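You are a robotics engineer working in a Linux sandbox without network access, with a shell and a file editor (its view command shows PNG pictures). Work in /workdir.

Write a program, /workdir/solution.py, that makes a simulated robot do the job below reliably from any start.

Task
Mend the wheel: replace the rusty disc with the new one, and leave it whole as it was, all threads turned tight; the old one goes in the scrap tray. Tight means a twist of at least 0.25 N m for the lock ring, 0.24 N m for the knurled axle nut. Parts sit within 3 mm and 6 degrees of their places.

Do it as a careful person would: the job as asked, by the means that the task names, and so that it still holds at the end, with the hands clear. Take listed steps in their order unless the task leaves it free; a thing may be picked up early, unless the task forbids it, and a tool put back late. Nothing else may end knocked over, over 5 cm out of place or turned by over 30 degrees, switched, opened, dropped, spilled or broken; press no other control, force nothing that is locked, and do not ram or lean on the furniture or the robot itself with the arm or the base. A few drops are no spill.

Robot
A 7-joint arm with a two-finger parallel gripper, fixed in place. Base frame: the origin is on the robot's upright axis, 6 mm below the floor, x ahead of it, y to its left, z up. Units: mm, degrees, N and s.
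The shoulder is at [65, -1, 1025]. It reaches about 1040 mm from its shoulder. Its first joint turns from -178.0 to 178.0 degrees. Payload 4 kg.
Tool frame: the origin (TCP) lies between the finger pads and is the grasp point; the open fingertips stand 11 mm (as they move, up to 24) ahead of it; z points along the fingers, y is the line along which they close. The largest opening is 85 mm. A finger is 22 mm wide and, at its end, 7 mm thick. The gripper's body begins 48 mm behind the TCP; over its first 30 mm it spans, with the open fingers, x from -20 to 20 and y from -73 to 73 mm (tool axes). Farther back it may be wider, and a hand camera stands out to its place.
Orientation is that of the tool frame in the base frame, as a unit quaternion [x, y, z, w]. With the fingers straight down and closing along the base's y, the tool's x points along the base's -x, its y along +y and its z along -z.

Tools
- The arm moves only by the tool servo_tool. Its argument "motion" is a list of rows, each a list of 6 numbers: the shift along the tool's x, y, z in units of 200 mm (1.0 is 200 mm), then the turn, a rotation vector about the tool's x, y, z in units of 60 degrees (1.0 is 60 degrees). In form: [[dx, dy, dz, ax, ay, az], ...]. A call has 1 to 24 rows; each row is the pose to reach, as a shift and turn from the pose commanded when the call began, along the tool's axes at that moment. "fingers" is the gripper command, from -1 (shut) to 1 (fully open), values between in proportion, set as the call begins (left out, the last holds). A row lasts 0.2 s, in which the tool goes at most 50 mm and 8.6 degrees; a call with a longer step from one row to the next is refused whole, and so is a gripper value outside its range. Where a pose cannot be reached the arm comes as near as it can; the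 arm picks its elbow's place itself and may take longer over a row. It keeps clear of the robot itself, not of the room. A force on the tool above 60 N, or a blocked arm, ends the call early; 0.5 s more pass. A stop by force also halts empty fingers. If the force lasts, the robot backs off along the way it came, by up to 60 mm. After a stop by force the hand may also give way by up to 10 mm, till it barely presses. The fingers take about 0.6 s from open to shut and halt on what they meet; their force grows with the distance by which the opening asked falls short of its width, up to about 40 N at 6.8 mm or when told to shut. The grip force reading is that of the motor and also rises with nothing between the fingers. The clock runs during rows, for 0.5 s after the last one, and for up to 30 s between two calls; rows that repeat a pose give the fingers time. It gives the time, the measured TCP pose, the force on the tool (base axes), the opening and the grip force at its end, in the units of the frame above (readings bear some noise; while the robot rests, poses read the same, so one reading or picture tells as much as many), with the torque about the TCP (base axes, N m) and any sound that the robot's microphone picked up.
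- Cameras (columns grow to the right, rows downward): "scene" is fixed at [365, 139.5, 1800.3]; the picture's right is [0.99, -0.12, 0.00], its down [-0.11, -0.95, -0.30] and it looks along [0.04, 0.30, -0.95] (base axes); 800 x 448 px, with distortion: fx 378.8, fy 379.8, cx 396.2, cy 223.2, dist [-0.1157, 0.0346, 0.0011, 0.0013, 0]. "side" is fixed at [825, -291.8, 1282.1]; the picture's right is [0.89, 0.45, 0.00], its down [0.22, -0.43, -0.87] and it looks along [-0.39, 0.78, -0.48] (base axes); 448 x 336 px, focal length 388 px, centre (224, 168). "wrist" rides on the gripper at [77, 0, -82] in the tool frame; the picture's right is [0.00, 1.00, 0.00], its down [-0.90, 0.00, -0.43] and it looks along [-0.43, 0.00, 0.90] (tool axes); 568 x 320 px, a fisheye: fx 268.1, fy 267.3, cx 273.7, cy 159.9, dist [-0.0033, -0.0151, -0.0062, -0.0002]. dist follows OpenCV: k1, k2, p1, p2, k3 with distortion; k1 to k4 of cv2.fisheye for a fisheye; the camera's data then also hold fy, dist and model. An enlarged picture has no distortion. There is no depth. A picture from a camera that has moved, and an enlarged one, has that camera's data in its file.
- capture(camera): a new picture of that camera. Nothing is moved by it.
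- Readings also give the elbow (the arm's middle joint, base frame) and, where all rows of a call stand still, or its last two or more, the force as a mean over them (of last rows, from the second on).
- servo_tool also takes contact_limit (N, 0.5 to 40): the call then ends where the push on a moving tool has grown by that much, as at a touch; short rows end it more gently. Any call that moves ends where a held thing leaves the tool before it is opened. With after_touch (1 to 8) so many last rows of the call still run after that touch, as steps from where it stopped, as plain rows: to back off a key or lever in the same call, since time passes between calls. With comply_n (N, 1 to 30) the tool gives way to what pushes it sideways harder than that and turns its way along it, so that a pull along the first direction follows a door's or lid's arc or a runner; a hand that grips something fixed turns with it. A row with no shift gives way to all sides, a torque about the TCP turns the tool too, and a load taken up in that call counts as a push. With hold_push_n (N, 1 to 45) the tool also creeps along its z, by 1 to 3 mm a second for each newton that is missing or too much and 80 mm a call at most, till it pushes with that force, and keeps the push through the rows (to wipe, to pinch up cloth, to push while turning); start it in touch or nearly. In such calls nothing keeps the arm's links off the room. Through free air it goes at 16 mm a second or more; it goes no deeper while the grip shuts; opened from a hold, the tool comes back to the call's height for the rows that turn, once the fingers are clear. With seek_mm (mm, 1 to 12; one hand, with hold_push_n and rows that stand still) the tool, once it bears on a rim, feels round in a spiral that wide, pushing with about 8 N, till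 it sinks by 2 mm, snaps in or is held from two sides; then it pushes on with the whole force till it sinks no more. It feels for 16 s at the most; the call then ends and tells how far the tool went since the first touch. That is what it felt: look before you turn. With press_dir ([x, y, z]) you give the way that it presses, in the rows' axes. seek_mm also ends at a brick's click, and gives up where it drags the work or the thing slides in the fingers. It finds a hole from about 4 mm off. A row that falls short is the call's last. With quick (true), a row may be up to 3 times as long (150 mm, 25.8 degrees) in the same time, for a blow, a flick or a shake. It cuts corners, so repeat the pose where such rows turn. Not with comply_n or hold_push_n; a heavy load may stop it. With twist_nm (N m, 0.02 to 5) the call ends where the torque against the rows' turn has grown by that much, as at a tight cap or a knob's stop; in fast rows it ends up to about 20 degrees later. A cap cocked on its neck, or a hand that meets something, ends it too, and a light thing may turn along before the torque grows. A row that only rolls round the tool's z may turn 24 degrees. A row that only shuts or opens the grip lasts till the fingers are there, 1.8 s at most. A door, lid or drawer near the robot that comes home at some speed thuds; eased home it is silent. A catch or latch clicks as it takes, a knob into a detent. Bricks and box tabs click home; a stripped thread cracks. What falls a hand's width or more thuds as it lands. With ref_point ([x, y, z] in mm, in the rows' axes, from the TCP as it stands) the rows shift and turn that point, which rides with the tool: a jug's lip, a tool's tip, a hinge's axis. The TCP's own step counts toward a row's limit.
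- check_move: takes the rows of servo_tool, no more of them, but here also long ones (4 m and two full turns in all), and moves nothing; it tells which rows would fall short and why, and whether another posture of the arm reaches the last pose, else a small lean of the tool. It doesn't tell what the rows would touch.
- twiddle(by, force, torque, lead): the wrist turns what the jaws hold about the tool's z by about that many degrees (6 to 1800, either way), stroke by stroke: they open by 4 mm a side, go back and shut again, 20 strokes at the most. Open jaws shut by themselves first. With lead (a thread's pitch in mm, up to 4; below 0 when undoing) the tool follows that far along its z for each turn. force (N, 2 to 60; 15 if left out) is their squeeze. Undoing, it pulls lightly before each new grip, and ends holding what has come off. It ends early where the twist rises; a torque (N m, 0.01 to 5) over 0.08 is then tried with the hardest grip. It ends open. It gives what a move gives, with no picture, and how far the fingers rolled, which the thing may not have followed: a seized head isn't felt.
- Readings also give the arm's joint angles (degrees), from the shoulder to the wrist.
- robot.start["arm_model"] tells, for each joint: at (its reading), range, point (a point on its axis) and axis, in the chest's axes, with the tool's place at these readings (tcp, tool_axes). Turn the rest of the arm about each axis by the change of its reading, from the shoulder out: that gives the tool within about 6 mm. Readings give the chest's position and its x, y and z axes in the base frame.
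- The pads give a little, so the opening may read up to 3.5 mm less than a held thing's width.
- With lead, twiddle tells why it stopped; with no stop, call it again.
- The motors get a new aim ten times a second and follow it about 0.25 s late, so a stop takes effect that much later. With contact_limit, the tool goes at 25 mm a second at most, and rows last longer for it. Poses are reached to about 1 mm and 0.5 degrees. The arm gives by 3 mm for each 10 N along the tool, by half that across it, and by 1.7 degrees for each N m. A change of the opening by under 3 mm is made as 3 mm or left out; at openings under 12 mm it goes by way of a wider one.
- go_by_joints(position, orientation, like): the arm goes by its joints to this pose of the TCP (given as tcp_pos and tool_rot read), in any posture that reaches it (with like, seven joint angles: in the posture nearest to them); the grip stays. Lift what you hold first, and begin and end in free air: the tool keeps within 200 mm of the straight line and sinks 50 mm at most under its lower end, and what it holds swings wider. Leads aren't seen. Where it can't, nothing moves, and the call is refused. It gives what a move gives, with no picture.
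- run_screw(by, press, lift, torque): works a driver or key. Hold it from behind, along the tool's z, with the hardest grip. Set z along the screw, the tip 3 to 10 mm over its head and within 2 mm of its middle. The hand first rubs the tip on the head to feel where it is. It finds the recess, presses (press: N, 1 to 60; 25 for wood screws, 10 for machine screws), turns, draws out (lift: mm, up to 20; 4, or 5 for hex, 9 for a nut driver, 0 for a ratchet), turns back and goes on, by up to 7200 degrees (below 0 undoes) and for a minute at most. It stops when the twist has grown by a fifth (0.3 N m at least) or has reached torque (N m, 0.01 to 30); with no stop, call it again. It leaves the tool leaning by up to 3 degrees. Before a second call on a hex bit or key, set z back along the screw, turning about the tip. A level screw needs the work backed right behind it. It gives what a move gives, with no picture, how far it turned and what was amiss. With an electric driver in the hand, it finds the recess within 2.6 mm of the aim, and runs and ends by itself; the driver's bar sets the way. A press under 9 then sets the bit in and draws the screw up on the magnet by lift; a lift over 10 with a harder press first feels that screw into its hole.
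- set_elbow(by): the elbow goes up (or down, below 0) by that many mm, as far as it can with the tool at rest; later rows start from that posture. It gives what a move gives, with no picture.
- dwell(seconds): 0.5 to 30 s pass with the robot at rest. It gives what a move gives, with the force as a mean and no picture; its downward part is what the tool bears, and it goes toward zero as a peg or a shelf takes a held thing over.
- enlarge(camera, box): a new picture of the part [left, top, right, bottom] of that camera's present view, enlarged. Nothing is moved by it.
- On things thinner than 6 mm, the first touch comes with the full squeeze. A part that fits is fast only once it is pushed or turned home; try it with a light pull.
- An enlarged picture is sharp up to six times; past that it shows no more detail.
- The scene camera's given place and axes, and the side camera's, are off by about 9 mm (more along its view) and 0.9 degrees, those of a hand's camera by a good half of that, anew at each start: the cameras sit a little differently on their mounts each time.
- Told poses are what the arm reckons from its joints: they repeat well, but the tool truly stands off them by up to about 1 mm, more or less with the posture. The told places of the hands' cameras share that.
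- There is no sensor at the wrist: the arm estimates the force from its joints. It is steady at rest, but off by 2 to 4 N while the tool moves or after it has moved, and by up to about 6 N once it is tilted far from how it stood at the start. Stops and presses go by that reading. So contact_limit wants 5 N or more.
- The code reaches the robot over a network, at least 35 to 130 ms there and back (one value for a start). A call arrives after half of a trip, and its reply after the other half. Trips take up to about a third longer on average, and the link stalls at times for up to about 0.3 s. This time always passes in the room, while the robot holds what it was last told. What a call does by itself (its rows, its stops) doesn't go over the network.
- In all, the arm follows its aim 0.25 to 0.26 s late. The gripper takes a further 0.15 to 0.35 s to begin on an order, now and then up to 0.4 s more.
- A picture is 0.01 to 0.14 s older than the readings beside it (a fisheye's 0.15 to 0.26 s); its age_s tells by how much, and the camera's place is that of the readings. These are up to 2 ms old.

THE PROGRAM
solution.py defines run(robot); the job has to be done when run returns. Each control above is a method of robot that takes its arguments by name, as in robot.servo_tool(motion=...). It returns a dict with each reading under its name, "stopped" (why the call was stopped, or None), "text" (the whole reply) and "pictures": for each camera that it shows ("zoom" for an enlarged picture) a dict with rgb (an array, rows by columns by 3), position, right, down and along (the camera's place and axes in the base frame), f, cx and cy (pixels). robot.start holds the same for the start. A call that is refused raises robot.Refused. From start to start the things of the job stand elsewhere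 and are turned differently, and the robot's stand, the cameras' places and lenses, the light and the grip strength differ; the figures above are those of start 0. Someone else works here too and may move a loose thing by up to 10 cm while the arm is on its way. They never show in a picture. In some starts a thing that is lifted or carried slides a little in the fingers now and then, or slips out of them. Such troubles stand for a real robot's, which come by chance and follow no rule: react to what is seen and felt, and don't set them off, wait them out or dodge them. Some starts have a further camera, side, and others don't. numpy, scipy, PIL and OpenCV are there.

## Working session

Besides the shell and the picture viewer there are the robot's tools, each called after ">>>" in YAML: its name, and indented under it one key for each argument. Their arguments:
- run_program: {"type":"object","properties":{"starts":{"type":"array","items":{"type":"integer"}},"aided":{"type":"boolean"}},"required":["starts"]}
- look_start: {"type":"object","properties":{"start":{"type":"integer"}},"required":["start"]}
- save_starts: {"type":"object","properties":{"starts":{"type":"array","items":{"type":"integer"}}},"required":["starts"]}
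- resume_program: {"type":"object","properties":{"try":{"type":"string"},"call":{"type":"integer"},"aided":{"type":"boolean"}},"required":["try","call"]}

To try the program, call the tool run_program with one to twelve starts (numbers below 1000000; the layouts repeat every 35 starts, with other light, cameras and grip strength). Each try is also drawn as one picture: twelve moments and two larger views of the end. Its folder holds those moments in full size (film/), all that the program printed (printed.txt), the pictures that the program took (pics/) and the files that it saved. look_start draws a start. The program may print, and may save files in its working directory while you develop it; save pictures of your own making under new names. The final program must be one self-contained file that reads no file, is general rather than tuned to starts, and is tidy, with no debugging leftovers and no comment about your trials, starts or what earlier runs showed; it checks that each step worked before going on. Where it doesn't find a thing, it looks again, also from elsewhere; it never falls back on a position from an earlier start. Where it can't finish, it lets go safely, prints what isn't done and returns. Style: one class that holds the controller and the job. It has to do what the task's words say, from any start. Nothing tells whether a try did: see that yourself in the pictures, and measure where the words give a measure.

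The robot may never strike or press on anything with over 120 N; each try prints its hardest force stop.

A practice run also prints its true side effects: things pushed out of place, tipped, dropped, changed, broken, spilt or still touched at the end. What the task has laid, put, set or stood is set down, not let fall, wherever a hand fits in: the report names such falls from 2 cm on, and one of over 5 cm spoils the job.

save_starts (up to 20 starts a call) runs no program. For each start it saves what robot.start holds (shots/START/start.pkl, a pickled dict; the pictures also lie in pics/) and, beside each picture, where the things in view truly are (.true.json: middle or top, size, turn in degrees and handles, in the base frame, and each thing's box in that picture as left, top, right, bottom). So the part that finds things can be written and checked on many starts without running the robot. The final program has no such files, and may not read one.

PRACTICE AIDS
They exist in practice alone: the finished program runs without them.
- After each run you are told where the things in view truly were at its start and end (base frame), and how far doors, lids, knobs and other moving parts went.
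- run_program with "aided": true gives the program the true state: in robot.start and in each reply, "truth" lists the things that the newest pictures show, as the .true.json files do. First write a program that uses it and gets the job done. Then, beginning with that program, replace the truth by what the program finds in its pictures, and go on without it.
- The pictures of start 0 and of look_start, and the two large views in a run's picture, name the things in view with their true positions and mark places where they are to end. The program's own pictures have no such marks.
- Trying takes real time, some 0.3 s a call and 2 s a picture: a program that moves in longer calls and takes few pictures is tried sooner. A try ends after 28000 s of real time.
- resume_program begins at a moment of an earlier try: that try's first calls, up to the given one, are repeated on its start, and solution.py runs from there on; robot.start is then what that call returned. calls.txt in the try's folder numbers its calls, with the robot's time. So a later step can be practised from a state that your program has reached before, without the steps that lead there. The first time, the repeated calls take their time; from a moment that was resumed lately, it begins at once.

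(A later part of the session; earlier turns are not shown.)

>>> run_program:
  starts: [16,36,37,40,41,42]
  aided: true

```text
start 16: the program ran to its end; ended at 983 s after 561 calls; force stops 0; side effects: none; picture: runs/024_start16/film.png
truly, at the start (base frame, mm): rear scooter wheel middle [653.0, 197.0, 815.0], turned -80.0 degrees; new disc middle [499.0, 489.0, 750.0], turned 33.0 degrees; axle spacer middle [653.0, 197.0, 849.0], turned -80.0 degrees; lock ring middle [653.0, 197.0, 829.0], turned -80.0 degrees; knurled axle nut middle [653.0, 197.0, 870.0], turned -159.0 degrees; rusty disc middle [653.0, 197.0, 817.0], turned -80.0 degrees; scrap tray top [700.0, -131.0, 748.0], turned -92.0 degrees
truly, at the end (base frame, mm): rear scooter wheel middle [653.0, 196.0, 815.0], turned -80.0 degrees; new disc middle [653.0, 197.0, 817.0], turned -20.0 degrees; axle spacer middle [653.0, 196.0, 849.0], turned -14.0 degrees; lock ring middle [653.0, 196.0, 829.0], turned 4.0 degrees; knurled axle nut middle [653.0, 196.0, 867.0], turned 77.0 degrees; rusty disc middle [702.0, -132.0, 754.0], turned -111.0 degrees; scrap tray top [700.0, -131.0, 748.0], turned -92.0 degrees; leaflet middle [949.0, 229.0, 877.0], turned -73.0 degrees; scrap tray middle [700.0, -131.0, 758.0], turned -92.0 degrees
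DROP ('spacer', False) [([608.0, 406.0, 756.0], 0)] wheel [654. 196. 743.] #142
Trying again: the spacer slipped out of the fingers. #142
DROP ('lock ring', False) [([567.0, 13.0, 750.0], 0)] wheel [653. 195. 743.] #220
Trying again: the lock ring slipped out of the fingers. #220
DROP ('spacer', True) [([625.0, 237.0, 825.0], 0)] wheel [654. 196. 743.] #388
Trying again: the spacer slipped out of the fingers. #388
Trying again: the axle nut has not gone home. #464
The wheel is mended. #558

start 36: the program ran to its end; ended at 1005 s after 554 calls; force stops 0; side effects: none; picture: runs/024_start36/film.png
truly, at the start (base frame, mm): rear scooter wheel middle [391.0, 536.0, 818.0], turned -29.0 degrees; new disc middle [175.0, 795.0, 753.0], turned -161.0 degrees; axle spacer middle [391.0, 536.0, 851.0], turned -29.0 degrees; lock ring middle [391.0, 536.0, 832.0], turned -176.0 degrees; knurled axle nut middle [391.0, 536.0, 870.0], turned -29.0 degrees; rusty disc middle [391.0, 536.0, 819.0], turned -29.0 degrees; scrap tray top [654.0, 296.0, 750.0], turned -33.0 degrees
truly, at the end (base frame, mm): rear scooter wheel middle [391.0, 536.0, 818.0], turned -29.0 degrees; new disc middle [392.0, 536.0, 819.0], turned 151.0 degrees; axle spacer middle [392.0, 537.0, 851.0], turned -42.0 degrees; lock ring middle [391.0, 536.0, 831.0], turned -73.0 degrees; knurled axle nut middle [391.0, 536.0, 870.0], turned 78.0 degrees; rusty disc middle [654.0, 296.0, 757.0], turned -61.0 degrees; scrap tray top [654.0, 296.0, 750.0], turned -33.0 degrees; leaflet middle [671.0, 760.0, 879.0], turned -28.0 degrees; scrap tray middle [654.0, 296.0, 760.0], turned -33.0 degrees
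DROP ('spacer', False) [([313.0, 580.0, 809.0], 43)] wheel [392. 536. 747.] #157
Trying again: the spacer slipped out of the fingers. #157
Trying again: the fingers met something on their way to the spacer. #170
DROP ('new disc', False) [([79.0, 708.0, 753.0], 0)] wheel [392. 536. 747.] #290
Trying again: the new disc slipped out of the fingers. #290
Trying again: the spacer is not where it was. #402
DROP ('axle nut', True) [([236.0, 648.0, 753.0], 0)] wheel [392. 537. 747.] #453
Trying again: the axle nut slipped out of the fingers. #453
The wheel is mended. #551

start 37: the program ran to its end; ended at 890 s after 505 calls; force stops 0; side effects: none; picture: runs/024_start37/film.png
truly, at the start (base frame, mm): rear scooter wheel middle [468.0, 485.0, 804.0], turned -54.0 degrees; new disc middle [220.0, 653.0, 739.0], turned -10.0 degrees; axle spacer middle [468.0, 485.0, 838.0], turned -54.0 degrees; lock ring middle [468.0, 485.0, 818.0], turned -54.0 degrees; knurled axle nut middle [468.0, 485.0, 857.0], turned 71.0 degrees; rusty disc middle [468.0, 485.0, 806.0], turned -54.0 degrees; scrap tray top [781.0, 201.0, 737.0], turned -42.0 degrees
truly, at the end (base frame, mm): rear scooter wheel middle [468.0, 485.0, 804.0], turned -54.0 degrees; new disc middle [467.0, 485.0, 806.0], turned 6.0 degrees; axle spacer middle [468.0, 485.0, 838.0], turned -54.0 degrees; lock ring middle [468.0, 485.0, 818.0], turned -8.0 degrees; knurled axle nut middle [468.0, 485.0, 856.0], turned 7.0 degrees; rusty disc middle [781.0, 200.0, 743.0], turned -89.0 degrees; scrap tray top [781.0, 201.0, 737.0], turned -42.0 degrees; leaflet middle [735.0, 703.0, 866.0], turned -50.0 degrees
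DROP ('new disc', False) [([302.0, 535.0, 774.0], 31)] wheel [468. 486. 733.] #262
Trying again: the new disc slipped out of the fingers. #262
DROP ('axle nut', True) [([533.0, 374.0, 797.0], 0)] wheel [468. 486. 733.] #408
Trying again: the axle nut slipped out of the fingers. #408
The wheel is mended. #502

start 40: the program ran to its end; ended at 1191 s after 710 calls; force stops 0; side effects: none; picture: runs/024_start40/film.png
truly, at the start (base frame, mm): rear scooter wheel middle [418.0, 476.0, 815.0], turned -46.0 degrees; new disc middle [182.0, 632.0, 750.0], turned -126.0 degrees; axle spacer middle [418.0, 476.0, 849.0], turned -46.0 degrees; lock ring middle [418.0, 476.0, 829.0], turned -46.0 degrees; knurled axle nut middle [418.0, 476.0, 869.0], turned -3.0 degrees; rusty disc middle [418.0, 476.0, 817.0], turned -46.0 degrees; scrap tray top [663.0, 327.0, 748.0], turned -39.0 degrees; scrap tray middle [663.0, 327.0, 758.0], turned -39.0 degrees
truly, at the end (base frame, mm): rear scooter wheel middle [418.0, 476.0, 815.0], turned -46.0 degrees; new disc middle [418.0, 476.0, 817.0], turned 135.0 degrees; axle spacer middle [418.0, 476.0, 849.0], turned 67.0 degrees; lock ring middle [418.0, 476.0, 829.0], turned 151.0 degrees; knurled axle nut middle [418.0, 476.0, 867.0], turned -14.0 degrees; rusty disc middle [666.0, 328.0, 754.0], turned 0.0 degrees; scrap tray top [663.0, 327.0, 748.0], turned -39.0 degrees; leaflet middle [712.0, 621.0, 876.0], turned -50.0 degrees; scrap tray middle [663.0, 327.0, 758.0], turned -39.0 degrees
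DROP ('axle nut', False) [([516.0, 265.0, 760.0], 90)] wheel [418. 476. 744.] #124
Trying again: the axle nut slipped out of the fingers. #124
DROP ('lock ring', False) [([414.0, 426.0, 819.0], 0)] wheel [418. 476. 744.] #224
Trying again: the lock ring slipped out of the fingers. #224
DROP ('rusty disc', False) [([581.0, 376.0, 782.0], 25)] wheel [418. 476. 744.] #269
Trying again: the rusty disc slipped out of the fingers. #269
DROP ('new disc', False) [([182.0, 632.0, 750.0], 0)] wheel [418. 476. 744.] #319
Trying again: the new disc slipped out of the fingers. #319
DROP ('spacer', True) [([380.0, 424.0, 827.0], 92)] wheel [418. 476. 744.] #436
Trying again: the spacer slipped out of the fingers. #436
DROP ('axle nut', True) [([483.0, 276.0, 750.0], 180)] wheel [418. 476. 744.] #562
Trying again: the axle nut slipped out of the fingers. #562
The wheel is mended. #707

start 41: the program ran to its end; ended at 949 s after 541 calls; force stops 0; side effects: none; picture: runs/024_start41/film.png
truly, at the start (base frame, mm): rear scooter wheel middle [359.0, -468.0, 816.0], turned -125.0 degrees; new disc middle [683.0, -250.0, 751.0], turned 35.0 degrees; axle spacer middle [359.0, -468.0, 850.0], turned -125.0 degrees; lock ring middle [359.0, -468.0, 830.0], turned -125.0 degrees; knurled axle nut middle [359.0, -468.0, 871.0], turned -152.0 degrees; rusty disc middle [359.0, -468.0, 818.0], turned -125.0 degrees; scrap tray top [146.0, -749.0, 749.0], turned -100.0 degrees; scrap tray middle [146.0, -749.0, 759.0], turned -100.0 degrees
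truly, at the end (base frame, mm): rear scooter wheel middle [359.0, -468.0, 816.0], turned -125.0 degrees; new disc middle [359.0, -468.0, 818.0], turned -66.0 degrees; axle spacer middle [359.0, -468.0, 850.0], turned -123.0 degrees; lock ring middle [359.0, -468.0, 830.0], turned -99.0 degrees; knurled axle nut middle [359.0, -468.0, 868.0], turned 113.0 degrees; rusty disc middle [145.0, -748.0, 755.0], turned 36.0 degrees; scrap tray top [146.0, -750.0, 749.0], turned -100.0 degrees; leaflet middle [531.0, -732.0, 877.0], turned -136.0 degrees; scrap tray middle [146.0, -750.0, 759.0], turned -100.0 degrees
DROP ('axle nut', False) [([472.0, -291.0, 751.0], 180)] wheel [ 359. -468.  744.] #120
Trying again: the axle nut slipped out of the fingers. #120
DROP ('rusty disc', False) [([221.0, -649.0, 773.0], 19)] wheel [ 359. -469.  744.] #268
Trying again: the rusty disc slipped out of the fingers. #268
DROP ('lock ring', True) [([327.0, -451.0, 826.0], 18)] wheel [ 359. -468.  744.] #351
Trying again: the lock ring slipped out of the fingers. #351
The wheel is mended. #538

start 42: the program ran to its end; ended at 240 s after 138 calls; force stops 0; side effects: none; picture: runs/024_start42/film.png
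truly, at the start (base frame, mm): rear scooter wheel middle [424.0, 406.0, 808.0], turned -47.0 degrees; new disc middle [202.0, 636.0, 742.0], turned 85.0 degrees; axle spacer middle [424.0, 406.0, 841.0], turned -47.0 degrees; lock ring middle [424.0, 406.0, 821.0], turned -47.0 degrees; knurled axle nut middle [424.0, 406.0, 861.0], turned 32.0 degrees; rusty disc middle [424.0, 406.0, 809.0], turned -47.0 degrees; scrap tray top [733.0, 219.0, 740.0], turned -37.0 degrees; scrap tray middle [733.0, 219.0, 750.0], turned -37.0 degrees
truly, at the end (base frame, mm): rear scooter wheel middle [424.0, 406.0, 808.0], turned -47.0 degrees; new disc middle [202.0, 636.0, 742.0], turned 85.0 degrees; axle spacer middle [424.0, 406.0, 841.0], turned -47.0 degrees; lock ring middle [424.0, 406.0, 821.0], turned -47.0 degrees; knurled axle nut middle [455.0, 354.0, 812.0], turned 145.0 degrees; rusty disc middle [424.0, 406.0, 809.0], turned -47.0 degrees; scrap tray top [733.0, 219.0, 740.0], turned -37.0 degrees; leaflet middle [748.0, 686.0, 869.0], turned -42.0 degrees; scrap tray middle [733.0, 219.0, 750.0], turned -37.0 degrees
DROP ('axle nut', False) [([455.0, 354.0, 812.0], 0)] wheel [424. 406. 736.] #125
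Trying again: the axle nut slipped out of the fingers. #125
Trying again: the place of the axle nut is out of reach. #135
Trying again: the place of the axle nut is out of reach. #136
Trying again: the place of the axle nut is out of reach. #137
Trying again: the place of the axle nut is out of reach. #137
Trying again: the place of the axle nut is out of reach. #137
Trying again: the place of the axle nut is out of reach. #137
Trying again: the place of the axle nut is out of reach. #137
Trying again: the place of the axle nut is out of reach. #137
Trying again: the place of the axle nut is out of reach. #137
Trying again: the place of the axle nut is out of reach. #137
Stopped: the place of the axle nut is out of reach. Not done: take off the axle nut; take off the spacer; take off the lock ring; lay the rusty disc in the scrap tray; fit the new disc; screw the lock ring tight; put the spacer back; screw the axle nut tight. #137
```

```bash
cd /workdir && ls && wc -l src/*.py && cat mk.sh && cat body.py && cat lg.sh
```

```text
body.py
body_drop.py
body_many.py
body_t.py
cal0.npy
ds.py
ds18.pkl
e1.py
e2.py
e3.py
e4.py
e5.py
e6.py
e7.py
e8.py
ed.py
ep.pkl
lay.py
lg.sh
mk.sh
mont.py
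o1.txt
o2.txt
off.py
old
ov.py
ov.txt
pics
pv.py
runs
shots
solution.py
spy.py
src
src_v18
src_v20
start0
t1.py
t10.py
t11.py
t12.py
t13.py
t14.py
t15.py
t16.py
t17.py
t18.py
t19.py
t2.py
t20.py
t21.py
t22.py
t23.py
t24.py
t25.py
t26.py
t3.py
zt.pkl
   56 src/a_head.py
  112 src/b_models.py
  265 src/c_vision.py
  207 src/d_motion.py
  237 src/e_find.py
  181 src/f_handle.py
  136 src/g_axle.py
   88 src/h_job.py
 1282 total
#!/bin/sh
cd /workdir && cat src/[a-y]_*.py spy.py ${1:-body.py} > solution.py && python3 -c "import ast;ast.parse(open('solution.py').read())"

def run(robot):
    import traceback
    spy = Spy(robot); m = WheelMender(spy); spy.m = m
    try:
        m.mend()
    except Exception as e:
        print(traceback.format_exc()); print('FAILED', e)
    print('  cpu', _time.process_time(), 'cal', m.camera_error)
    pickle.dump((m.camera_error, [(t.axes, t.origin) for t in m.things]), open('state.pkl', 'wb'))
    pickle.dump(spy.views, open('views.pkl', 'wb'))
    for t in spy.truth.values(): print('  ', t)
#!/bin/sh
# lg.sh run from to
awk -v a=$2 -v b=$3 '{ if (match($0,/^  #[0-9]+/)) n=substr($0,4,RLENGTH-3)+0; if (n>=a && n<=b) print }' /workdir/runs/$1/log.txt | grep -v " picture " | sed -e 's/the force on the tool changed by as much as was asked/touch/' -e 's/  */ /g' | cut -c1-170
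```

```bash
cd /workdir && cat src/a_head.py src/b_models.py
```

```text
"""Replaces the rusty brake disc of a scooter wheel that lies on a table.

Lengths are in mm, angles in degrees. Things are found by fitting models of their edges to
pictures; the hand's camera is calibrated on the wheel before anything is gripped.
"""
from contextlib import suppress
from copy import copy
from itertools import product
from types import SimpleNamespace as Record

import cv2
import numpy as np
from scipy.spatial.transform import Rotation

UP = np.array([0.0, 0.0, 1.0])

# The wheel: its radius, and levels above the table on which it lies.
TYRE_RADIUS, TYRE_TOP = 160.0, 66.0
DISC_SEAT, RING_SEAT, SPACER_SEAT, NUT_SEAT, AXLE_TIP = 67.0, 79.0, 93.0, 117.0, 143.0

# The arm: its first joint, its links, and how far the hand turns either way from straight.
SHOULDER = np.array([60.0, 0.0, 1025.0])
UPPER_ARM, FOREARM, HAND = 421.0, 314.0, 310.0
SWING = 165.0
LEANS = (-30, 60)  # how far the hand can lean close above the table
LEAST_BEND = 30.0  # a wrist that is straighter than this may turn over
PALM = 46.5  # how far the axle may reach in behind the TCP

USUAL_TABLE_HEIGHT = 740.0  # where the search begins; the true height is measured
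FOUND, SURE = 0.6, 0.8  # shares of a model's edges that a picture has to show
TOUCH = 8.0  # N
PAD_GIVE = 0.6  # how far the fingertips yield at such a touch
ATTEMPTS = 12  # at each step of the job
TIGHT = 0.35  # N m, with a margin for the noise of the reading


class WheelMender:
    """The controller and the job."""

    class Mishap(Exception):
        """A step went wrong in a way that a new attempt may put right."""

    def __init__(self, robot):
        self.robot = robot
        self.make_things()
        self.stack = [self.old_disc, self.ring, self.spacer, self.nut]
        self.held = self.hold = self.table = None
        self.camera_error = np.zeros(6)
        self.failed_grips = []
        self.cramped = False
        self.note(robot.dwell(seconds=0.5))
        self.adopt_pose()
        self.lens = self.look()
        self.mount = Record(axes=self.tool.axes.T @ self.lens.axes,
                            origin=(self.lens.origin - self.tool.origin) @ self.tool.axes)

    # ---------------------------------------------------------------- models of the things

    @staticmethod
    def circle(radius, z, count, centre=(0.0, 0.0), flutes=0):
        """A level circle as short segments, shaped (count, 2, 3); wavy if it has flutes."""
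        angle = np.linspace(0, 2 * np.pi, count, endpoint=False)[:, None] + [0, 0.01]
        radius = radius * (0.975 + 0.025 * np.cos(flutes * angle))
        return np.stack([centre[0] + radius * np.cos(angle), centre[1] + radius * np.sin(angle),
                         np.full(angle.shape, z)], axis=-1)

    @staticmethod
    def polygon(sides, across, z, count):
        """The middle stretches of the sides of a level regular polygon, as short segments."""
        normal = np.exp(2j * np.pi * np.arange(sides) / sides)[:, None, None]
        along = np.linspace(-0.8, 0.8, count)[:, None] + [0, 0.01]
        points = (normal * across / 2 * (1 + 1j * along * np.tan(np.pi / sides))).reshape(-1, 2)
        return np.stack([points.real, points.imag, np.full(points.shape, z)], axis=-1)

    @staticmethod
    def thing(name, edges, sketch, solids, period, flank=0.0, **facts):
        """A thing with its pose. Its sketch looks the same however it is spun, its solids are
        coaxial tubes (inner, outer, low, high), and flank is the radius of its silhouette."""
        return Record(name=name, edges=np.vstack(edges), sketch=np.vstack(sketch), solids=solids,
                      period=period, flank=flank, radius=max(solid[1] for solid in solids),
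                      axes=np.eye(3), origin=None, level=facts.get("seat"), lost=False, **facts)

    def make_collar(self, name, radius, bore, height, flutes, chamfers, **facts):
        """A fluted nut or ring, or a plain spacer, with its bore's lower and upper chamfers."""
        count = 6 * flutes or 60
        edges, sketch = [], []
        for face, inward, chamfer in zip((0.0, height), (1, -1), chamfers):
            sketch += [self.circle(0.98 * radius, face, 48), self.circle(bore, face, 24)]
            edges += [self.circle(radius - 0.48, face, count, flutes=flutes),
                      self.circle(radius, face + 0.55 * inward, count, flutes=flutes)]
            edges += [self.circle(bore, face + chamfer * inward, count, flutes=flutes)]
            if chamfer:
                edges += [self.circle(bore + chamfer, face, count, flutes=flutes)]
        solid = (bore + 0.2, radius * (0.955 if flutes else 0.995), 0.2, height - 0.2)
        return self.thing(name, edges, sketch, [solid], 360 / flutes if flutes else 0,
                          0.995 * radius, width=2 * radius, height=height, grip_from=0.0,
                          steepest=90, **facts)

    def make_disc(self, name, *wear):
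        """A brake disc: a drilled plate under a boss with a hexagonal bore."""
        rounds = [self.circle(70, 2, 90), self.circle(25, 12, 60)]
        edges = [*rounds, self.polygon(6, 31, 12, 6)]
        for k in range(24):
            way = np.array([np.cos(k * np.pi / 12), np.sin(k * np.pi / 12)])
            edges.append(self.circle(1.9, 2, 5, way * (63.6 if k % 2 else 56.05)))
            if k % 4 == 0:
                edges.append(self.circle(8, 2, 20, way * 39))
        sketch = [*rounds, *wear, self.circle(25, 2, 60), self.circle(16.3, 12, 20)]
        return self.thing(name, edges, sketch, [(16.5, 70, 0, 2), (16.5, 25, 0, 12)], 60,
                          width=50.0, height=12.0, grip_from=2.0, steepest=75,
                          seat=DISC_SEAT, pitch=0, thread=0)

    def make_things(self):
        self.nut = self.make_collar("axle nut", 16.0, 5.3, 13.0, 14, (0.95, 0),
                                    seat=NUT_SEAT, pitch=1.5, thread=8.5)
        self.spacer = self.make_collar("spacer", 15.0, 5.41, 24.0, 0, (1.24, 1.24),
                                       seat=SPACER_SEAT, pitch=0, thread=0)
        self.ring = self.make_collar("lock ring", 21.0, 12.35, 12.0, 18, (0.95, 0),
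                                     seat=RING_SEAT, pitch=1.0, thread=3.0)
        self.grooves = np.vstack([self.circle(radius, 2, 30) for radius in (51, 59.8, 67.5)])
        self.old_disc = self.make_disc("rusty disc", self.grooves)
        self.new_disc = self.make_disc("new disc")
        brim = [self.polygon(4, 184.5, 28, 30)]
        self.tray = self.thing("scrap tray", brim, brim, [(95, 125, 0, 27)], 90, height=28.0)
        rounds = [self.circle(30.7, 66.2, 72), self.circle(11.8, 91.6, 48),
                  self.circle(10.4, SPACER_SEAT, 48)]
        self.hub = Record(level=0.0, sketch=np.vstack(rounds), edges=np.vstack([
            *rounds, self.polygon(6, 30, DISC_SEAT, 8), self.polygon(6, 30, 76.6, 8),
            self.polygon(6, 27, 78.3, 8)]))
        self.wheel = self.thing(
            "wheel", [self.circle(4.0, AXLE_TIP, 48)],
            [self.circle(92.5, 60, 60), self.circle(100, 60, 60), self.circle(156, 35, 60)],
            [(101, 150, 10, 58), (0, 75, 0, 57), (0, 30, 0, 66), (0, 14, 0, 77),
             (0, 11.8, 0, 92), (0, 5, 0, AXLE_TIP - 1)], 60, height=AXLE_TIP)
        self.things = [self.wheel, self.tray, self.old_disc, self.new_disc,
                       self.ring, self.spacer, self.nut]

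    def assembly(self):
        """A model of the wheel with all that is on it; its disc or its bare hub shows its spin."""
        whole, centre = copy(self.wheel), self.stack[0] if self.stack else self.hub
        whole.edges = np.vstack([whole.edges, centre.edges + UP * centre.level])
        whole.sketch = np.vstack([whole.sketch[:120], centre.sketch + UP * centre.level])
        whole.solids = whole.solids + [(inner, outer, low + part.level, high + part.level)
                                       for part in self.stack
                                       for inner, outer, low, high in part.solids]
        return whole

    def besides(self, thing=None):
        """The other things whose places are known; what is on the axle goes with the wheel."""
        own = [thing.name] if thing else []
        if own == [self.wheel.name]:
            own += [part.name for part in self.stack]
        return [other for other in self.things
                if other.name not in own and other.origin is not None and not other.lost]

    @staticmethod
    def middle(part):
        return part.origin + part.axes[:, 2] * part.height / 2

    def underside(self, part):
        """The height of a part's lowest point."""
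        tilt = np.radians(self.tilt(part))
        return part.origin[2] + min(0, part.height * np.cos(tilt)) - part.radius * np.sin(tilt)

    @staticmethod
    def tilt(part):
        return np.degrees(np.arccos(np.clip(part.axes[2, 2], -1, 1)))
```

```bash
cd /workdir && cat src/c_vision.py src/d_motion.py
```

```text
    # ---------------------------------------------------------------- seeing

    @staticmethod
    def turn(vector):
        """The rotation matrix of a rotation vector in degrees."""
        return Rotation.from_rotvec(vector, degrees=True).as_matrix()

    @staticmethod
    def fingertips(opening):
        """How far the fingertips stand ahead of the TCP."""
        return 11 + 57.15 * (np.sqrt(1 - (opening / 114.3 - 0.094) ** 2) - 0.759)

    def hand_boxes(self, opening):
        """The gripper's body and fingers as boxes (low corner, high corner) in the tool frame."""
        half, tip = opening / 2, self.fingertips(opening)
        boxes = [((-22, -45, -110), (22, 45, -47))]
        for x, inner, outer, back, front in ((11.5, 0, 8, 39, 0), (9, 5, 17, 45, 8),
                                             (21, 0, 40, 90, 37)):
            boxes += [((-x, half + inner, tip - back), (x, half + outer, tip - front)),
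                      ((-x, -half - outer, tip - back), (x, -half - inner, tip - front))]
        return np.array(boxes)

    @staticmethod
    def make_view(picture, tool=None):
        """A picture with its camera; tool is the hand's state if that camera rides on it."""
        image = 20 * np.sqrt(picture["rgb"].astype(np.float32) + 8)
        return Record(
            image=cv2.GaussianBlur(image, (0, 0), 0.8), tool=tool,
            fields={}, unexplained=np.ones(image.shape[:2], np.uint8),
            axes=np.column_stack([picture[k] for k in ("right", "down", "along")]),
            origin=np.array(picture["position"], float),
            focal=np.array([picture["f"], picture.get("fy", picture["f"])]),
            centre=np.array([picture["cx"], picture["cy"]]),
            model=picture.get("model"), dist=picture.get("dist"))

    def eye(self, view):
        """The camera's axes and place, with the calibration of the hand's camera applied."""
        if view.tool is None:
            return view.axes, view.origin
        return (view.axes @ self.turn(self.camera_error[3:]),
                view.origin + view.axes @ self.camera_error[:3])

    def project(self, view, points):
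        """The pixels (column, row) at which points of the base frame appear."""
        axes, origin = self.eye(view)
        x, y, z = np.moveaxis((points - origin) @ axes, -1, 0)
        if view.model == "fisheye":
            off = np.hypot(x, y) + 1e-9
            angle = np.arctan2(off, z)
            bent = np.minimum(angle, 1.3)
            scale = angle * np.polyval([*view.dist[::-1], 1], bent ** 2) / off
            u, v = x * scale, y * scale
        else:
            u, v = x / np.maximum(z, 1), y / np.maximum(z, 1)
            if view.dist is not None:
                k1, k2, p1, p2, k3 = view.dist
                r2 = np.minimum(u * u + v * v, 2)
                scale = 1 + r2 * (k1 + r2 * (k2 + r2 * k3))
                u, v = (u * scale + 2 * p1 * u * v + p2 * (r2 + 2 * u * u),
                        v * scale + 2 * p2 * u * v + p1 * (r2 + 2 * v * v))
        return np.stack([u, v], axis=-1) * view.focal + view.centre

    def visible(self, view, points, things):
        """Which points are in the picture and hidden neither by the things nor by the hand."""
        eye = self.eye(view)[1]
        pixels = self.project(view, points)
        seen = ((pixels > 3) & (pixels < np.array(view.image.shape[1::-1]) - 4)).all(axis=1)
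        if view.model == "fisheye":
            seen &= np.linalg.norm(pixels - view.centre, axis=1) < 1.02 * view.focal[0]
        for thing in things:
            start = (points - thing.origin) @ thing.axes
            ray = (eye - points) @ thing.axes + 1e-9
            a, b, c = (np.einsum("ij,ij->i", p[:, :2], q[:, :2])
                       for p, q in ((ray, ray), (ray, start), (start, start)))
            for inner, outer, low, high in thing.solids:
                ends = (np.array([[low + 0.35], [high - 0.35]]) - start[:, 2]) / ray[:, 2]
                first, last = np.maximum(ends.min(axis=0), 0), np.minimum(ends.max(axis=0), 1)
                t = np.array([np.clip(-b / a, first, last), first, last])
                off = a * t * t + 2 * b * t + c
                seen &= ~((last > first) & (off[0] < (outer - 0.35) ** 2)
                          & (off.max(axis=0) > (inner + 0.35) ** 2))
        if view.tool is not None:
            start = (points - view.tool.origin) @ view.tool.axes
            ray = (eye - points) @ view.tool.axes + 1e-9
            for low, high in self.hand_boxes(view.tool.opening):
                near, far = (low - 1 - start) / ray, (high + 1 - start) / ray
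                seen &= (np.minimum(np.maximum(near, far).min(axis=1), 1)
                         < np.maximum(np.minimum(near, far).max(axis=1), 0))
        return seen

    def outline(self, view, thing):
        """The thing's visible edges: their points, and the picture's unit normals there."""
        segments = thing.edges
        x, y, _ = (self.eye(view)[1] - thing.origin) @ thing.axes
        if 0 < thing.flank < np.hypot(x, y) / 2:
            angle = np.arctan2(y, x) + np.arccos(thing.flank / np.hypot(x, y)) * np.array([-1, 1])
            feet = thing.flank * np.c_[np.cos(angle), np.sin(angle), 0 * angle]
            rungs = (np.arange(1, thing.height)[:, None] + [0, 0.01])[..., None] * UP
            segments = np.vstack([segments, feet[0] + rungs, feet[1] + rungs])
        segments = segments @ thing.axes.T + thing.origin
        segments = segments[self.visible(view, segments[:, 0], [thing, *self.besides(thing)])]
        ends = self.project(view, segments)
        normals = (ends[:, 1] - ends[:, 0])[:, ::-1] * [1, -1]
        return segments[:, 0], normals / (np.linalg.norm(normals, axis=1, keepdims=True) + 1e-12)

    def shown(self, view, thing):
        """The share of a thing's edges that are in view."""
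        return len(self.outline(view, thing)[0]) / len(thing.edges)

    def resolution(self, view, point):
        """Pixels per millimetre at a point."""
        return view.focal[0] / np.linalg.norm(point - self.eye(view)[1])

    @staticmethod
    def edge_field(view, shrink):
        """Edge directions of the shrunk picture, as doubled angles of length up to one."""
        if shrink not in view.fields:
            image = cv2.GaussianBlur(view.image, (0, 0), 0.7 * shrink)[::shrink, ::shrink]
            slope = (cv2.Sobel(image, -1, 1, 0) + 1j * cv2.Sobel(image, -1, 0, 1)) / 8
            doubled = (slope ** 2).sum(axis=2) * view.unexplained[::shrink, ::shrink]
            view.fields[shrink] = np.pad(doubled / (np.abs(doubled) + 20), 1)
        return view.fields[shrink]

    def edges_at(self, view, points, shrink=1):
        """The picture's edge directions at points of the base frame."""
        field = self.edge_field(view, shrink)
        pixels = self.project(view, points) / shrink + 1.5
        cells = np.clip(pixels, 0, np.array(field.shape[::-1]) - 1).astype(int)
        return field[cells[..., 1], cells[..., 0]]

    @staticmethod
    def grid(reach, step):
        """Shifts on a lattice, out to the given reach along each of three axes."""
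        spans = [step * np.arange(-(r // step), r // step + 1) for r in reach]
        return np.stack(np.meshgrid(*spans, indexing="ij"), axis=-1).reshape(-1, 3)

    def spins(self, thing, count):
        """The thing's axes, turned about its own axis through one period of its symmetry."""
        count = count if thing.period else 1
        return [thing.axes @ self.turn(UP * thing.period * k / count) for k in range(count)]

    def tumbles(self, limit, count=70):
        """Axes that tilt every way, evenly spread from upright to the limit."""
        k = np.arange(count if limit else 1)
        tilt = np.degrees(np.arccos(1 - k / (count - 1) * (1 - np.cos(np.radians(limit)))))
        return self.turn(np.c_[np.cos(2.4 * k), np.sin(2.4 * k), 0 * k] * tilt[:, None])

    def search(self, view, thing, edges, attitudes, middles, reach, step):
        """Guesses at a thing's pose, the best first: for each attitude and middle, a copy of it
        with these edges, shifted within reach to where it matches the picture best."""
        guesses, shifts = [], self.grid((reach, reach, 0), step)
        for axes, middle in product(attitudes, middles):
            guess = copy(thing)
            guess.edges, guess.axes = edges, axes
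            guess.origin = middle - axes[:, 2] * thing.height / 2
            points, normals = self.outline(view, guess)
            if len(points) > 0.15 * len(edges):
                some = np.linspace(0, len(points) - 1, 120).astype(int)
                shrink = max(1, round(0.6 * step * self.resolution(view, middle)))
                seen = self.edges_at(view, points[some] + shifts[:, None], shrink)
                wanted = (normals[some] @ [1, -1j]) ** 2
                match = (seen @ (wanted - wanted.mean())).real / len(some)
                match *= np.sqrt(len(points) / len(edges))
                guess.score, guess.origin = match.max(), guess.origin + shifts[match.argmax()]
                guesses.append(guess)
        return sorted(guesses, key=lambda guess: -guess.score)

    def edge_offsets(self, view, points, normals, reach):
        """How far along each normal the picture's likeliest edge lies, and its weight."""
        steps = np.arange(-reach - 1, reach + 2)
        profile = 0
        for side in (-1, 0, 1):
            start = self.project(view, points) + side * normals[:, ::-1] * [1, -1]
            line = (start[:, None] + steps[:, None] * normals[:, None]).astype(np.float32)
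            profile += cv2.remap(view.image, line, None, cv2.INTER_LINEAR,
                                 borderMode=cv2.BORDER_REPLICATE)
        slope = np.linalg.norm(profile[:, 2:] - profile[:, :-2], axis=2) / 6
        before, here, after = slope[:, :-2], slope[:, 1:-1], slope[:, 2:]
        offset = steps[2:-2] + 0.5 * (before - after) / np.minimum(before - 2 * here + after, -1e-6)
        strength = np.where((here >= before) & (here > after) & (here > 2), here, 0)
        rating = np.minimum(strength, 25) ** 0.7 * np.exp(-0.5 * (offset / (0.6 * reach)) ** 2)
        pick = np.arange(len(points)), rating.argmax(axis=1)
        return np.where(strength[pick] > 0, offset[pick], reach), np.minimum(strength[pick] / 12, 1)

    def refine(self, views, thing, reaches, sway, seen_at=None):
        """Draws the thing's pose onto the edges in the views, and scores the share of them found.

        sway is how far its tilt may be off. Given seen_at, where each view alone puts the thing,
        the camera's mount is fitted too.
        """
        calibrate = seen_at is not None
        prior = np.r_[10, 10, 10, sway, sway, 5, np.repeat([5, 1] if calibrate else [1e-4, 1e-4], 3),
                      np.full(3 * len(views), 0.25 if calibrate else 1e-3)] ** -2.0
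        total = np.zeros(len(prior))
        if calibrate:
            total[12:] = (seen_at - thing.origin).ravel()
        for reach in reaches:
            rows, found = [], []
            for k, view in enumerate(views):
                own = slice(12 + 3 * k, 15 + 3 * k)
                points, normals = self.outline(view, thing)
                if len(points) < 0.15 * len(thing.edges):
                    continue
                points = points + total[own]
                scale = self.resolution(view, thing.origin)
                span = max(3, int(reach * scale) + 2)
                offsets, weights = self.edge_offsets(view, points, normals, span)
                moved = self.project(view, points[:, None] + 0.1 * np.eye(3))
                pull = np.einsum("nij,nj->ni", moved - self.project(view, points)[:, None],
                                 normals) / 0.1
                jacobian = np.zeros((len(points), len(prior)))
                jacobian[:, 0:3], jacobian[:, own] = pull, pull
                jacobian[:, 3:6] = np.radians(np.cross(points - thing.origin, pull))
                jacobian[:, 6:9] = -pull @ view.axes
                jacobian[:, 9:12] = -np.radians(np.cross(points - view.origin, pull)) @ view.axes
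                rows.append((jacobian, offsets, weights, np.full(len(points), max(0.5, span / 6))))
                aligned = (self.edges_at(view, points) * (normals @ [1, -1j]) ** 2).real > 0.4
                found.append(aligned & (np.abs(offsets) < 1 + 0.08 * scale))
            if not rows:
                thing.score = 0.0
                return
            jacobian, offsets, weights, spread = (np.concatenate(part) for part in zip(*rows))
            step = np.zeros(len(prior))
            for softness in (3, 3, 1, 1, 1, 1):
                misfit = (jacobian @ step - offsets) / (softness * spread)
                weighted = jacobian.T * (weights / (1 + misfit ** 2))
                step = np.linalg.solve(weighted @ jacobian + np.diag(prior),
                                       weighted @ offsets - prior * total)
            total += step
            thing.origin, thing.axes = thing.origin + step[0:3], self.turn(step[3:6]) @ thing.axes
            thing.score = np.concatenate(found).mean()
            if calibrate:
                self.camera_error = self.camera_error + step[6:12]

    def sketches(self, view, thing, middle, reach, lift, attitudes):
        """Rough guesses at a thing that lies within reach of a middle, and within lift in depth."""
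        ray = middle - self.eye(view)[1]
        depths = np.linspace(-lift, lift, 9) if len(attitudes) == 1 else np.r_[-0.7, 0, 0.7] * lift
        middles = middle + np.outer(depths, ray / np.linalg.norm(ray))
        return self.search(view, thing, thing.sketch, attitudes, middles, reach,
                           2 if thing.radius < 60 else 3)

    def fit(self, view, thing, reach, lift=6.0, tilt=0):
        """Finds a thing near its pose: level, or tilted up to a limit. Returns whether it did."""
        sway, fine = 5 if tilt else 1e-3, (1.2, 0.8, 0.5, 0.3, 0.2)
        best, favoured = copy(thing), 0.02 * thing.axes[:, 2] + 0.005 * UP
        if not tilt:
            best.axes = self.turn(UP * self.bearing(thing.axes[:, 0]))
        self.refine([view], best, fine, sway)
        guesses = [] if best.score > SURE else self.sketches(
            view, thing, self.middle(thing), reach, lift, self.tumbles(tilt))
        for guess in guesses[:8]:
            self.refine([view], guess, (3, 2, 2, 1, 1), sway)
            for flip in (0, 180) if tilt >= 90 else (0,):
                attitudes = self.spins(guess, 24) @ self.turn([flip, 0, 0])
                for spun in self.search(view, guess, thing.edges, attitudes,
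                                        [self.middle(guess)], 3, 1)[:1]:
                    self.refine([view], spun, fine, sway)
                    best = max(best, spun, key=lambda pose: pose.score + pose.axes[:, 2] @ favoured)
            if best.score > SURE:
                break
        print("== fit", thing.name, round(best.score, 2), self.middle(best), round(self.tilt(best), 1), len(guesses))
        if best.score > FOUND:
            thing.axes, thing.origin, thing.score = best.axes, best.origin, best.score
        return best.score > FOUND
    # ---------------------------------------------------------------- moving

    @staticmethod
    def wrap(angle, period=360.0):
        return (angle + period / 2) % period - period / 2

    @staticmethod
    def bearing(vector):
        return np.degrees(np.arctan2(vector[1], vector[0]))

    @staticmethod
    def apart(points, other):
        """The level distance between points."""
        return np.linalg.norm((points - other)[..., :2], axis=-1)

    def heading(self, point):
        """The direction of a point from the arm's first joint."""
        return self.bearing(point - SHOULDER)

    def attitude(self, yaw, lean=0.0):
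        """Tool axes with the camera towards yaw and the fingers leaning that way too."""
        return self.turn(UP * yaw) @ np.diag([1.0, -1.0, -1.0]) @ self.turn([0, lean, 0])

    @staticmethod
    def within_reach(point, axes):
        """The point, or if it is too far for the tool held so, the nearest one at its height."""
        wrist = point - HAND * axes[:, 2] - SHOULDER
        limit = np.sqrt((UPPER_ARM + FOREARM - 6) ** 2 - wrist[2] ** 2)
        return point - np.r_[wrist[:2], 0] * max(0, 1 - limit / np.linalg.norm(wrist[:2]))

    def reachable(self, point, axes):
        """Whether the arm, elbow up, can hold the tool so."""
        wrist = point - HAND * axes[:, 2] - SHOULDER
        span = np.linalg.norm(wrist)
        if not 380 < span < UPPER_ARM + FOREARM - 6:
            return False
        sag = np.degrees(np.arccos((span ** 2 + FOREARM ** 2 - UPPER_ARM ** 2)
                                   / (2 * span * FOREARM)))
        hinge = np.cross(UP, wrist)
        forearm = self.turn(hinge / np.linalg.norm(hinge) * sag) @ wrist / span
        return forearm @ axes[:, 2] > np.cos(np.radians(114))

    def note(self, reply):
        """Keeps a reply's readings; a held part rides with the tool."""
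        self.reading = reply
        self.tool = Record(axes=Rotation.from_quat(reply["tool_rot"]).as_matrix(),
                           origin=np.array(reply["tcp_pos"], float), opening=reply["grip_width"])
        if self.held:
            self.held.axes = self.tool.axes @ self.hold.axes
            self.held.origin = self.tool.origin + self.tool.axes @ self.hold.origin

    def adopt_pose(self):
        """Takes the measured pose as the commanded one, with the yaw on the wrist's own turn."""
        axes = self.tool.axes
        near = self.heading(self.tool.origin) + self.reading["joint angles"][6]
        self.aim = Record(origin=self.tool.origin.copy(), axes=axes, checks=0,
                          yaw=near + self.wrap(self.bearing(axes[:, 1]) + 90 - near),
                          lean=np.degrees(np.arctan2(axes[2, 0], -axes[2, 2])))

    def rest(self):
        """Lets the arm settle in free air, and corrects the reckoning of the commanded pose."""
        self.note(self.robot.dwell(seconds=0.5))
        aim = self.aim
        aim.checks = min(aim.checks + 1, 4)
        twist = Rotation.from_matrix(self.tool.axes @ aim.axes.T).as_rotvec(degrees=True)
        aim.origin = aim.origin + (self.tool.origin - aim.origin) / (aim.checks + 1)
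        aim.axes = self.turn(twist / (aim.checks + 1)) @ aim.axes
        self.check_hold()

    def check_hold(self):
        if self.held and ("left the tool" in (self.reading["stopped"] or "")
                          or self.tool.opening < self.hold.width - 7):
            part, self.held = self.held, None
            part.lost = True
            raise self.Mishap(f"the {part.name} slipped out of the fingers")

    def servo(self, rows, **options):
        """Runs rows of shifts (mm) and turns (degrees); returns False if a limit ended them."""
        motion = np.array(rows, float) / [200, 200, 200, 60, 60, 60]
        self.note(self.robot.servo_tool(motion=motion.tolist(), **options))
        stop = self.reading["stopped"] or ""
        short = "out of reach" in self.reading["text"]
        self.cramped |= short
        if short or "hold_push_n" in options or (stop and "row's line" not in stop):
            self.adopt_pose()
        self.check_hold()
        if short or (stop and "asked" not in stop and "hold_push_n" not in options):
            raise self.Mishap(stop or "a pose was out of reach")
        return not stop

    def follow(self, poses, **options):
        """Goes through poses (x, y, z, yaw, lean); returns False if a touch ended the move."""
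        for first in range(0, len(poses), 20):
            aim, leg = self.aim, poses[first:first + 20]
            rows = [np.r_[(pose[:3] - aim.origin) @ aim.axes, Rotation.from_matrix(
                aim.axes.T @ self.attitude(*pose[3:])).as_rotvec(degrees=True)] for pose in leg]
            arrived, end = self.servo(rows, **options), leg[-1]
            if not arrived:
                start = np.r_[aim.origin, aim.yaw, aim.lean]
                way = end - start
                done = (self.tool.origin - aim.origin) @ way[:3] / (way[:3] @ way[:3] + 1e-9)
                end, aim.checks = start + way * np.clip(done, 0, 1), 0
            aim.origin, (aim.yaw, aim.lean), aim.axes = end[:3], end[3:], self.attitude(*end[3:])
            if not arrived:
                return False
        return True

    def line(self, point, yaw, lean, step):
        """Poses on the straight way to a goal; what is None stays as it is."""
        aim = self.aim
        start = np.r_[aim.origin, aim.yaw, aim.lean]
        way = np.r_[aim.origin if point is None else point, aim.yaw if yaw is None else yaw,
                    aim.lean if lean is None else lean] - start
        count = int(max(np.linalg.norm(way[:3]) / step, np.linalg.norm(way[3:]) / 8)) + 1
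        return start + way * np.arange(1, count + 1)[:, None] / count

    def move(self, point=None, yaw=None, lean=None, step=45.0, **options):
        return self.follow(self.line(point, yaw, lean, step), **options)

    def feel(self, point, step=4.0):
        """Moves slowly to a point; returns False if something was touched on the way."""
        return self.move(point, step=step, contact_limit=TOUCH)

    def clear_height(self, points, lean=0.0):
        """The least heights at which the TCP passes over everything at these points."""
        hang, girth = 26.0, self.tool.opening / 2 + 58 + 2 * max(abs(lean), abs(self.aim.lean))
        if self.held:
            hang = max(hang, self.tool.origin[2] - self.underside(self.held))
            girth = max(girth, self.held.radius + 28)
        tops = self.wheel.origin[2] + TYRE_TOP
        for thing in self.besides(self.held):
            middle = self.middle(thing)
            near = self.apart(points, middle) < girth + thing.radius * (thing is not self.wheel)
            tops = np.maximum(tops, near * (2 * middle[2] - self.underside(thing)))
        return tops + hang + 12

    def pace(self):
        """The length of a row's step: parts are carried gently."""
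        return 14.0 if self.held else 28.0

    def rise(self):
        height = self.clear_height(self.aim.origin)
        if self.aim.origin[2] < height - 4:
            self.move(self.within_reach(np.r_[self.aim.origin[:2], height], self.aim.axes),
                      step=self.pace())

    def swing_to(self, heading, floor):
        """Takes the arm's usual posture, close in and high over a table, towards a direction."""
        aim = self.aim
        self.move(self.within_reach(np.r_[aim.origin[:2], max(aim.origin[2], floor + 220)], aim.axes))
        point = np.r_[(SHOULDER + 440 * self.turn(UP * heading)[:, 0])[:2], floor + 320]
        axes = Rotation.from_matrix(self.attitude(heading + 110))
        self.note(self.robot.go_by_joints(position=point.tolist(),
                                          orientation=axes.as_quat().tolist(),
                                          like=[heading, 20, 0, 85, 0, 75, 110]))
        self.adopt_pose()
        self.cramped = False

    def travel(self, point, yaw, lean=0.0):
        """Goes to a point, or as far over it as is clear, passing over the wheel and its axle."""
        self.rise()
        if self.cramped or (self.reading["joint angles"][5] < LEAST_BEND and not self.held):
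            self.swing_to(self.heading(self.aim.origin), self.wheel.origin[2])
        step = self.pace()
        point = np.r_[point[:2], max(point[2], self.clear_height(point, lean))]
        poses = self.line(self.within_reach(point, self.attitude(yaw, lean)), yaw, lean, step)
        need = self.clear_height(poses[:, :3], lean)
        if not self.held:
            need = np.maximum(need, poses[:, 2])
        need[0], need[-1] = max(need[0], self.aim.origin[2] - step), point[2]
        rows_apart = np.abs(np.subtract.outer(*[np.arange(len(poses))] * 2))
        poses[:, 2] = np.minimum((need - step * rows_apart).max(axis=1),
                                 self.aim.origin[2] + 34 * (rows_apart[0] + 1))
        for pose in poses:
            pose[:3] = self.within_reach(pose[:3], self.attitude(*pose[3:]))
        self.follow(poses)

    def roll(self, angle, rise=0.0, step=23.0, **options):
        """Turns the upright tool anticlockwise seen from above; False if a twist ended it."""
        count = int(abs(angle) / step) + 1
        rows = [np.array([0, 0, -rise, 0, 0, -angle]) * k / count for k in range(1, count + 1)]
        if not self.servo(rows, **options):
            return False
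        self.aim.origin = self.aim.origin - self.aim.axes[:, 2] * rise
        self.aim.axes, self.aim.yaw = self.aim.axes @ self.turn(-UP * angle), self.aim.yaw + angle
        return True

    def set_opening(self, opening):
        if abs(min(opening, 85) - self.tool.opening) > 3:
            self.servo([np.zeros(6)], fingers=float(np.clip(opening / 42.5 - 1, -1, 1)))

    def look(self, point=None, radius=None, settle=True):
        """A view from the hand: all of it, or enlarged round a point."""
        if settle:
            self.rest()
        if point is None:
            picture = self.robot.capture(camera="wrist")["pictures"]["wrist"]
            return self.make_view(picture, self.tool)
        lens = self.lens
        lens.axes = self.tool.axes @ self.mount.axes
        lens.origin = self.tool.origin + self.tool.axes @ self.mount.origin
        size = np.array(lens.image.shape[1::-1])
        half = int(np.clip(radius * self.resolution(lens, point), 45, size[1] // 2))
        margin = [half + 15, half]
        middle = np.clip(self.project(lens, point), margin, size - margin).astype(int)
        reply = self.robot.enlarge(camera="wrist", box=np.r_[middle - half, middle + half].tolist())
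        return self.make_view(reply["pictures"]["zoom"], self.tool)
```

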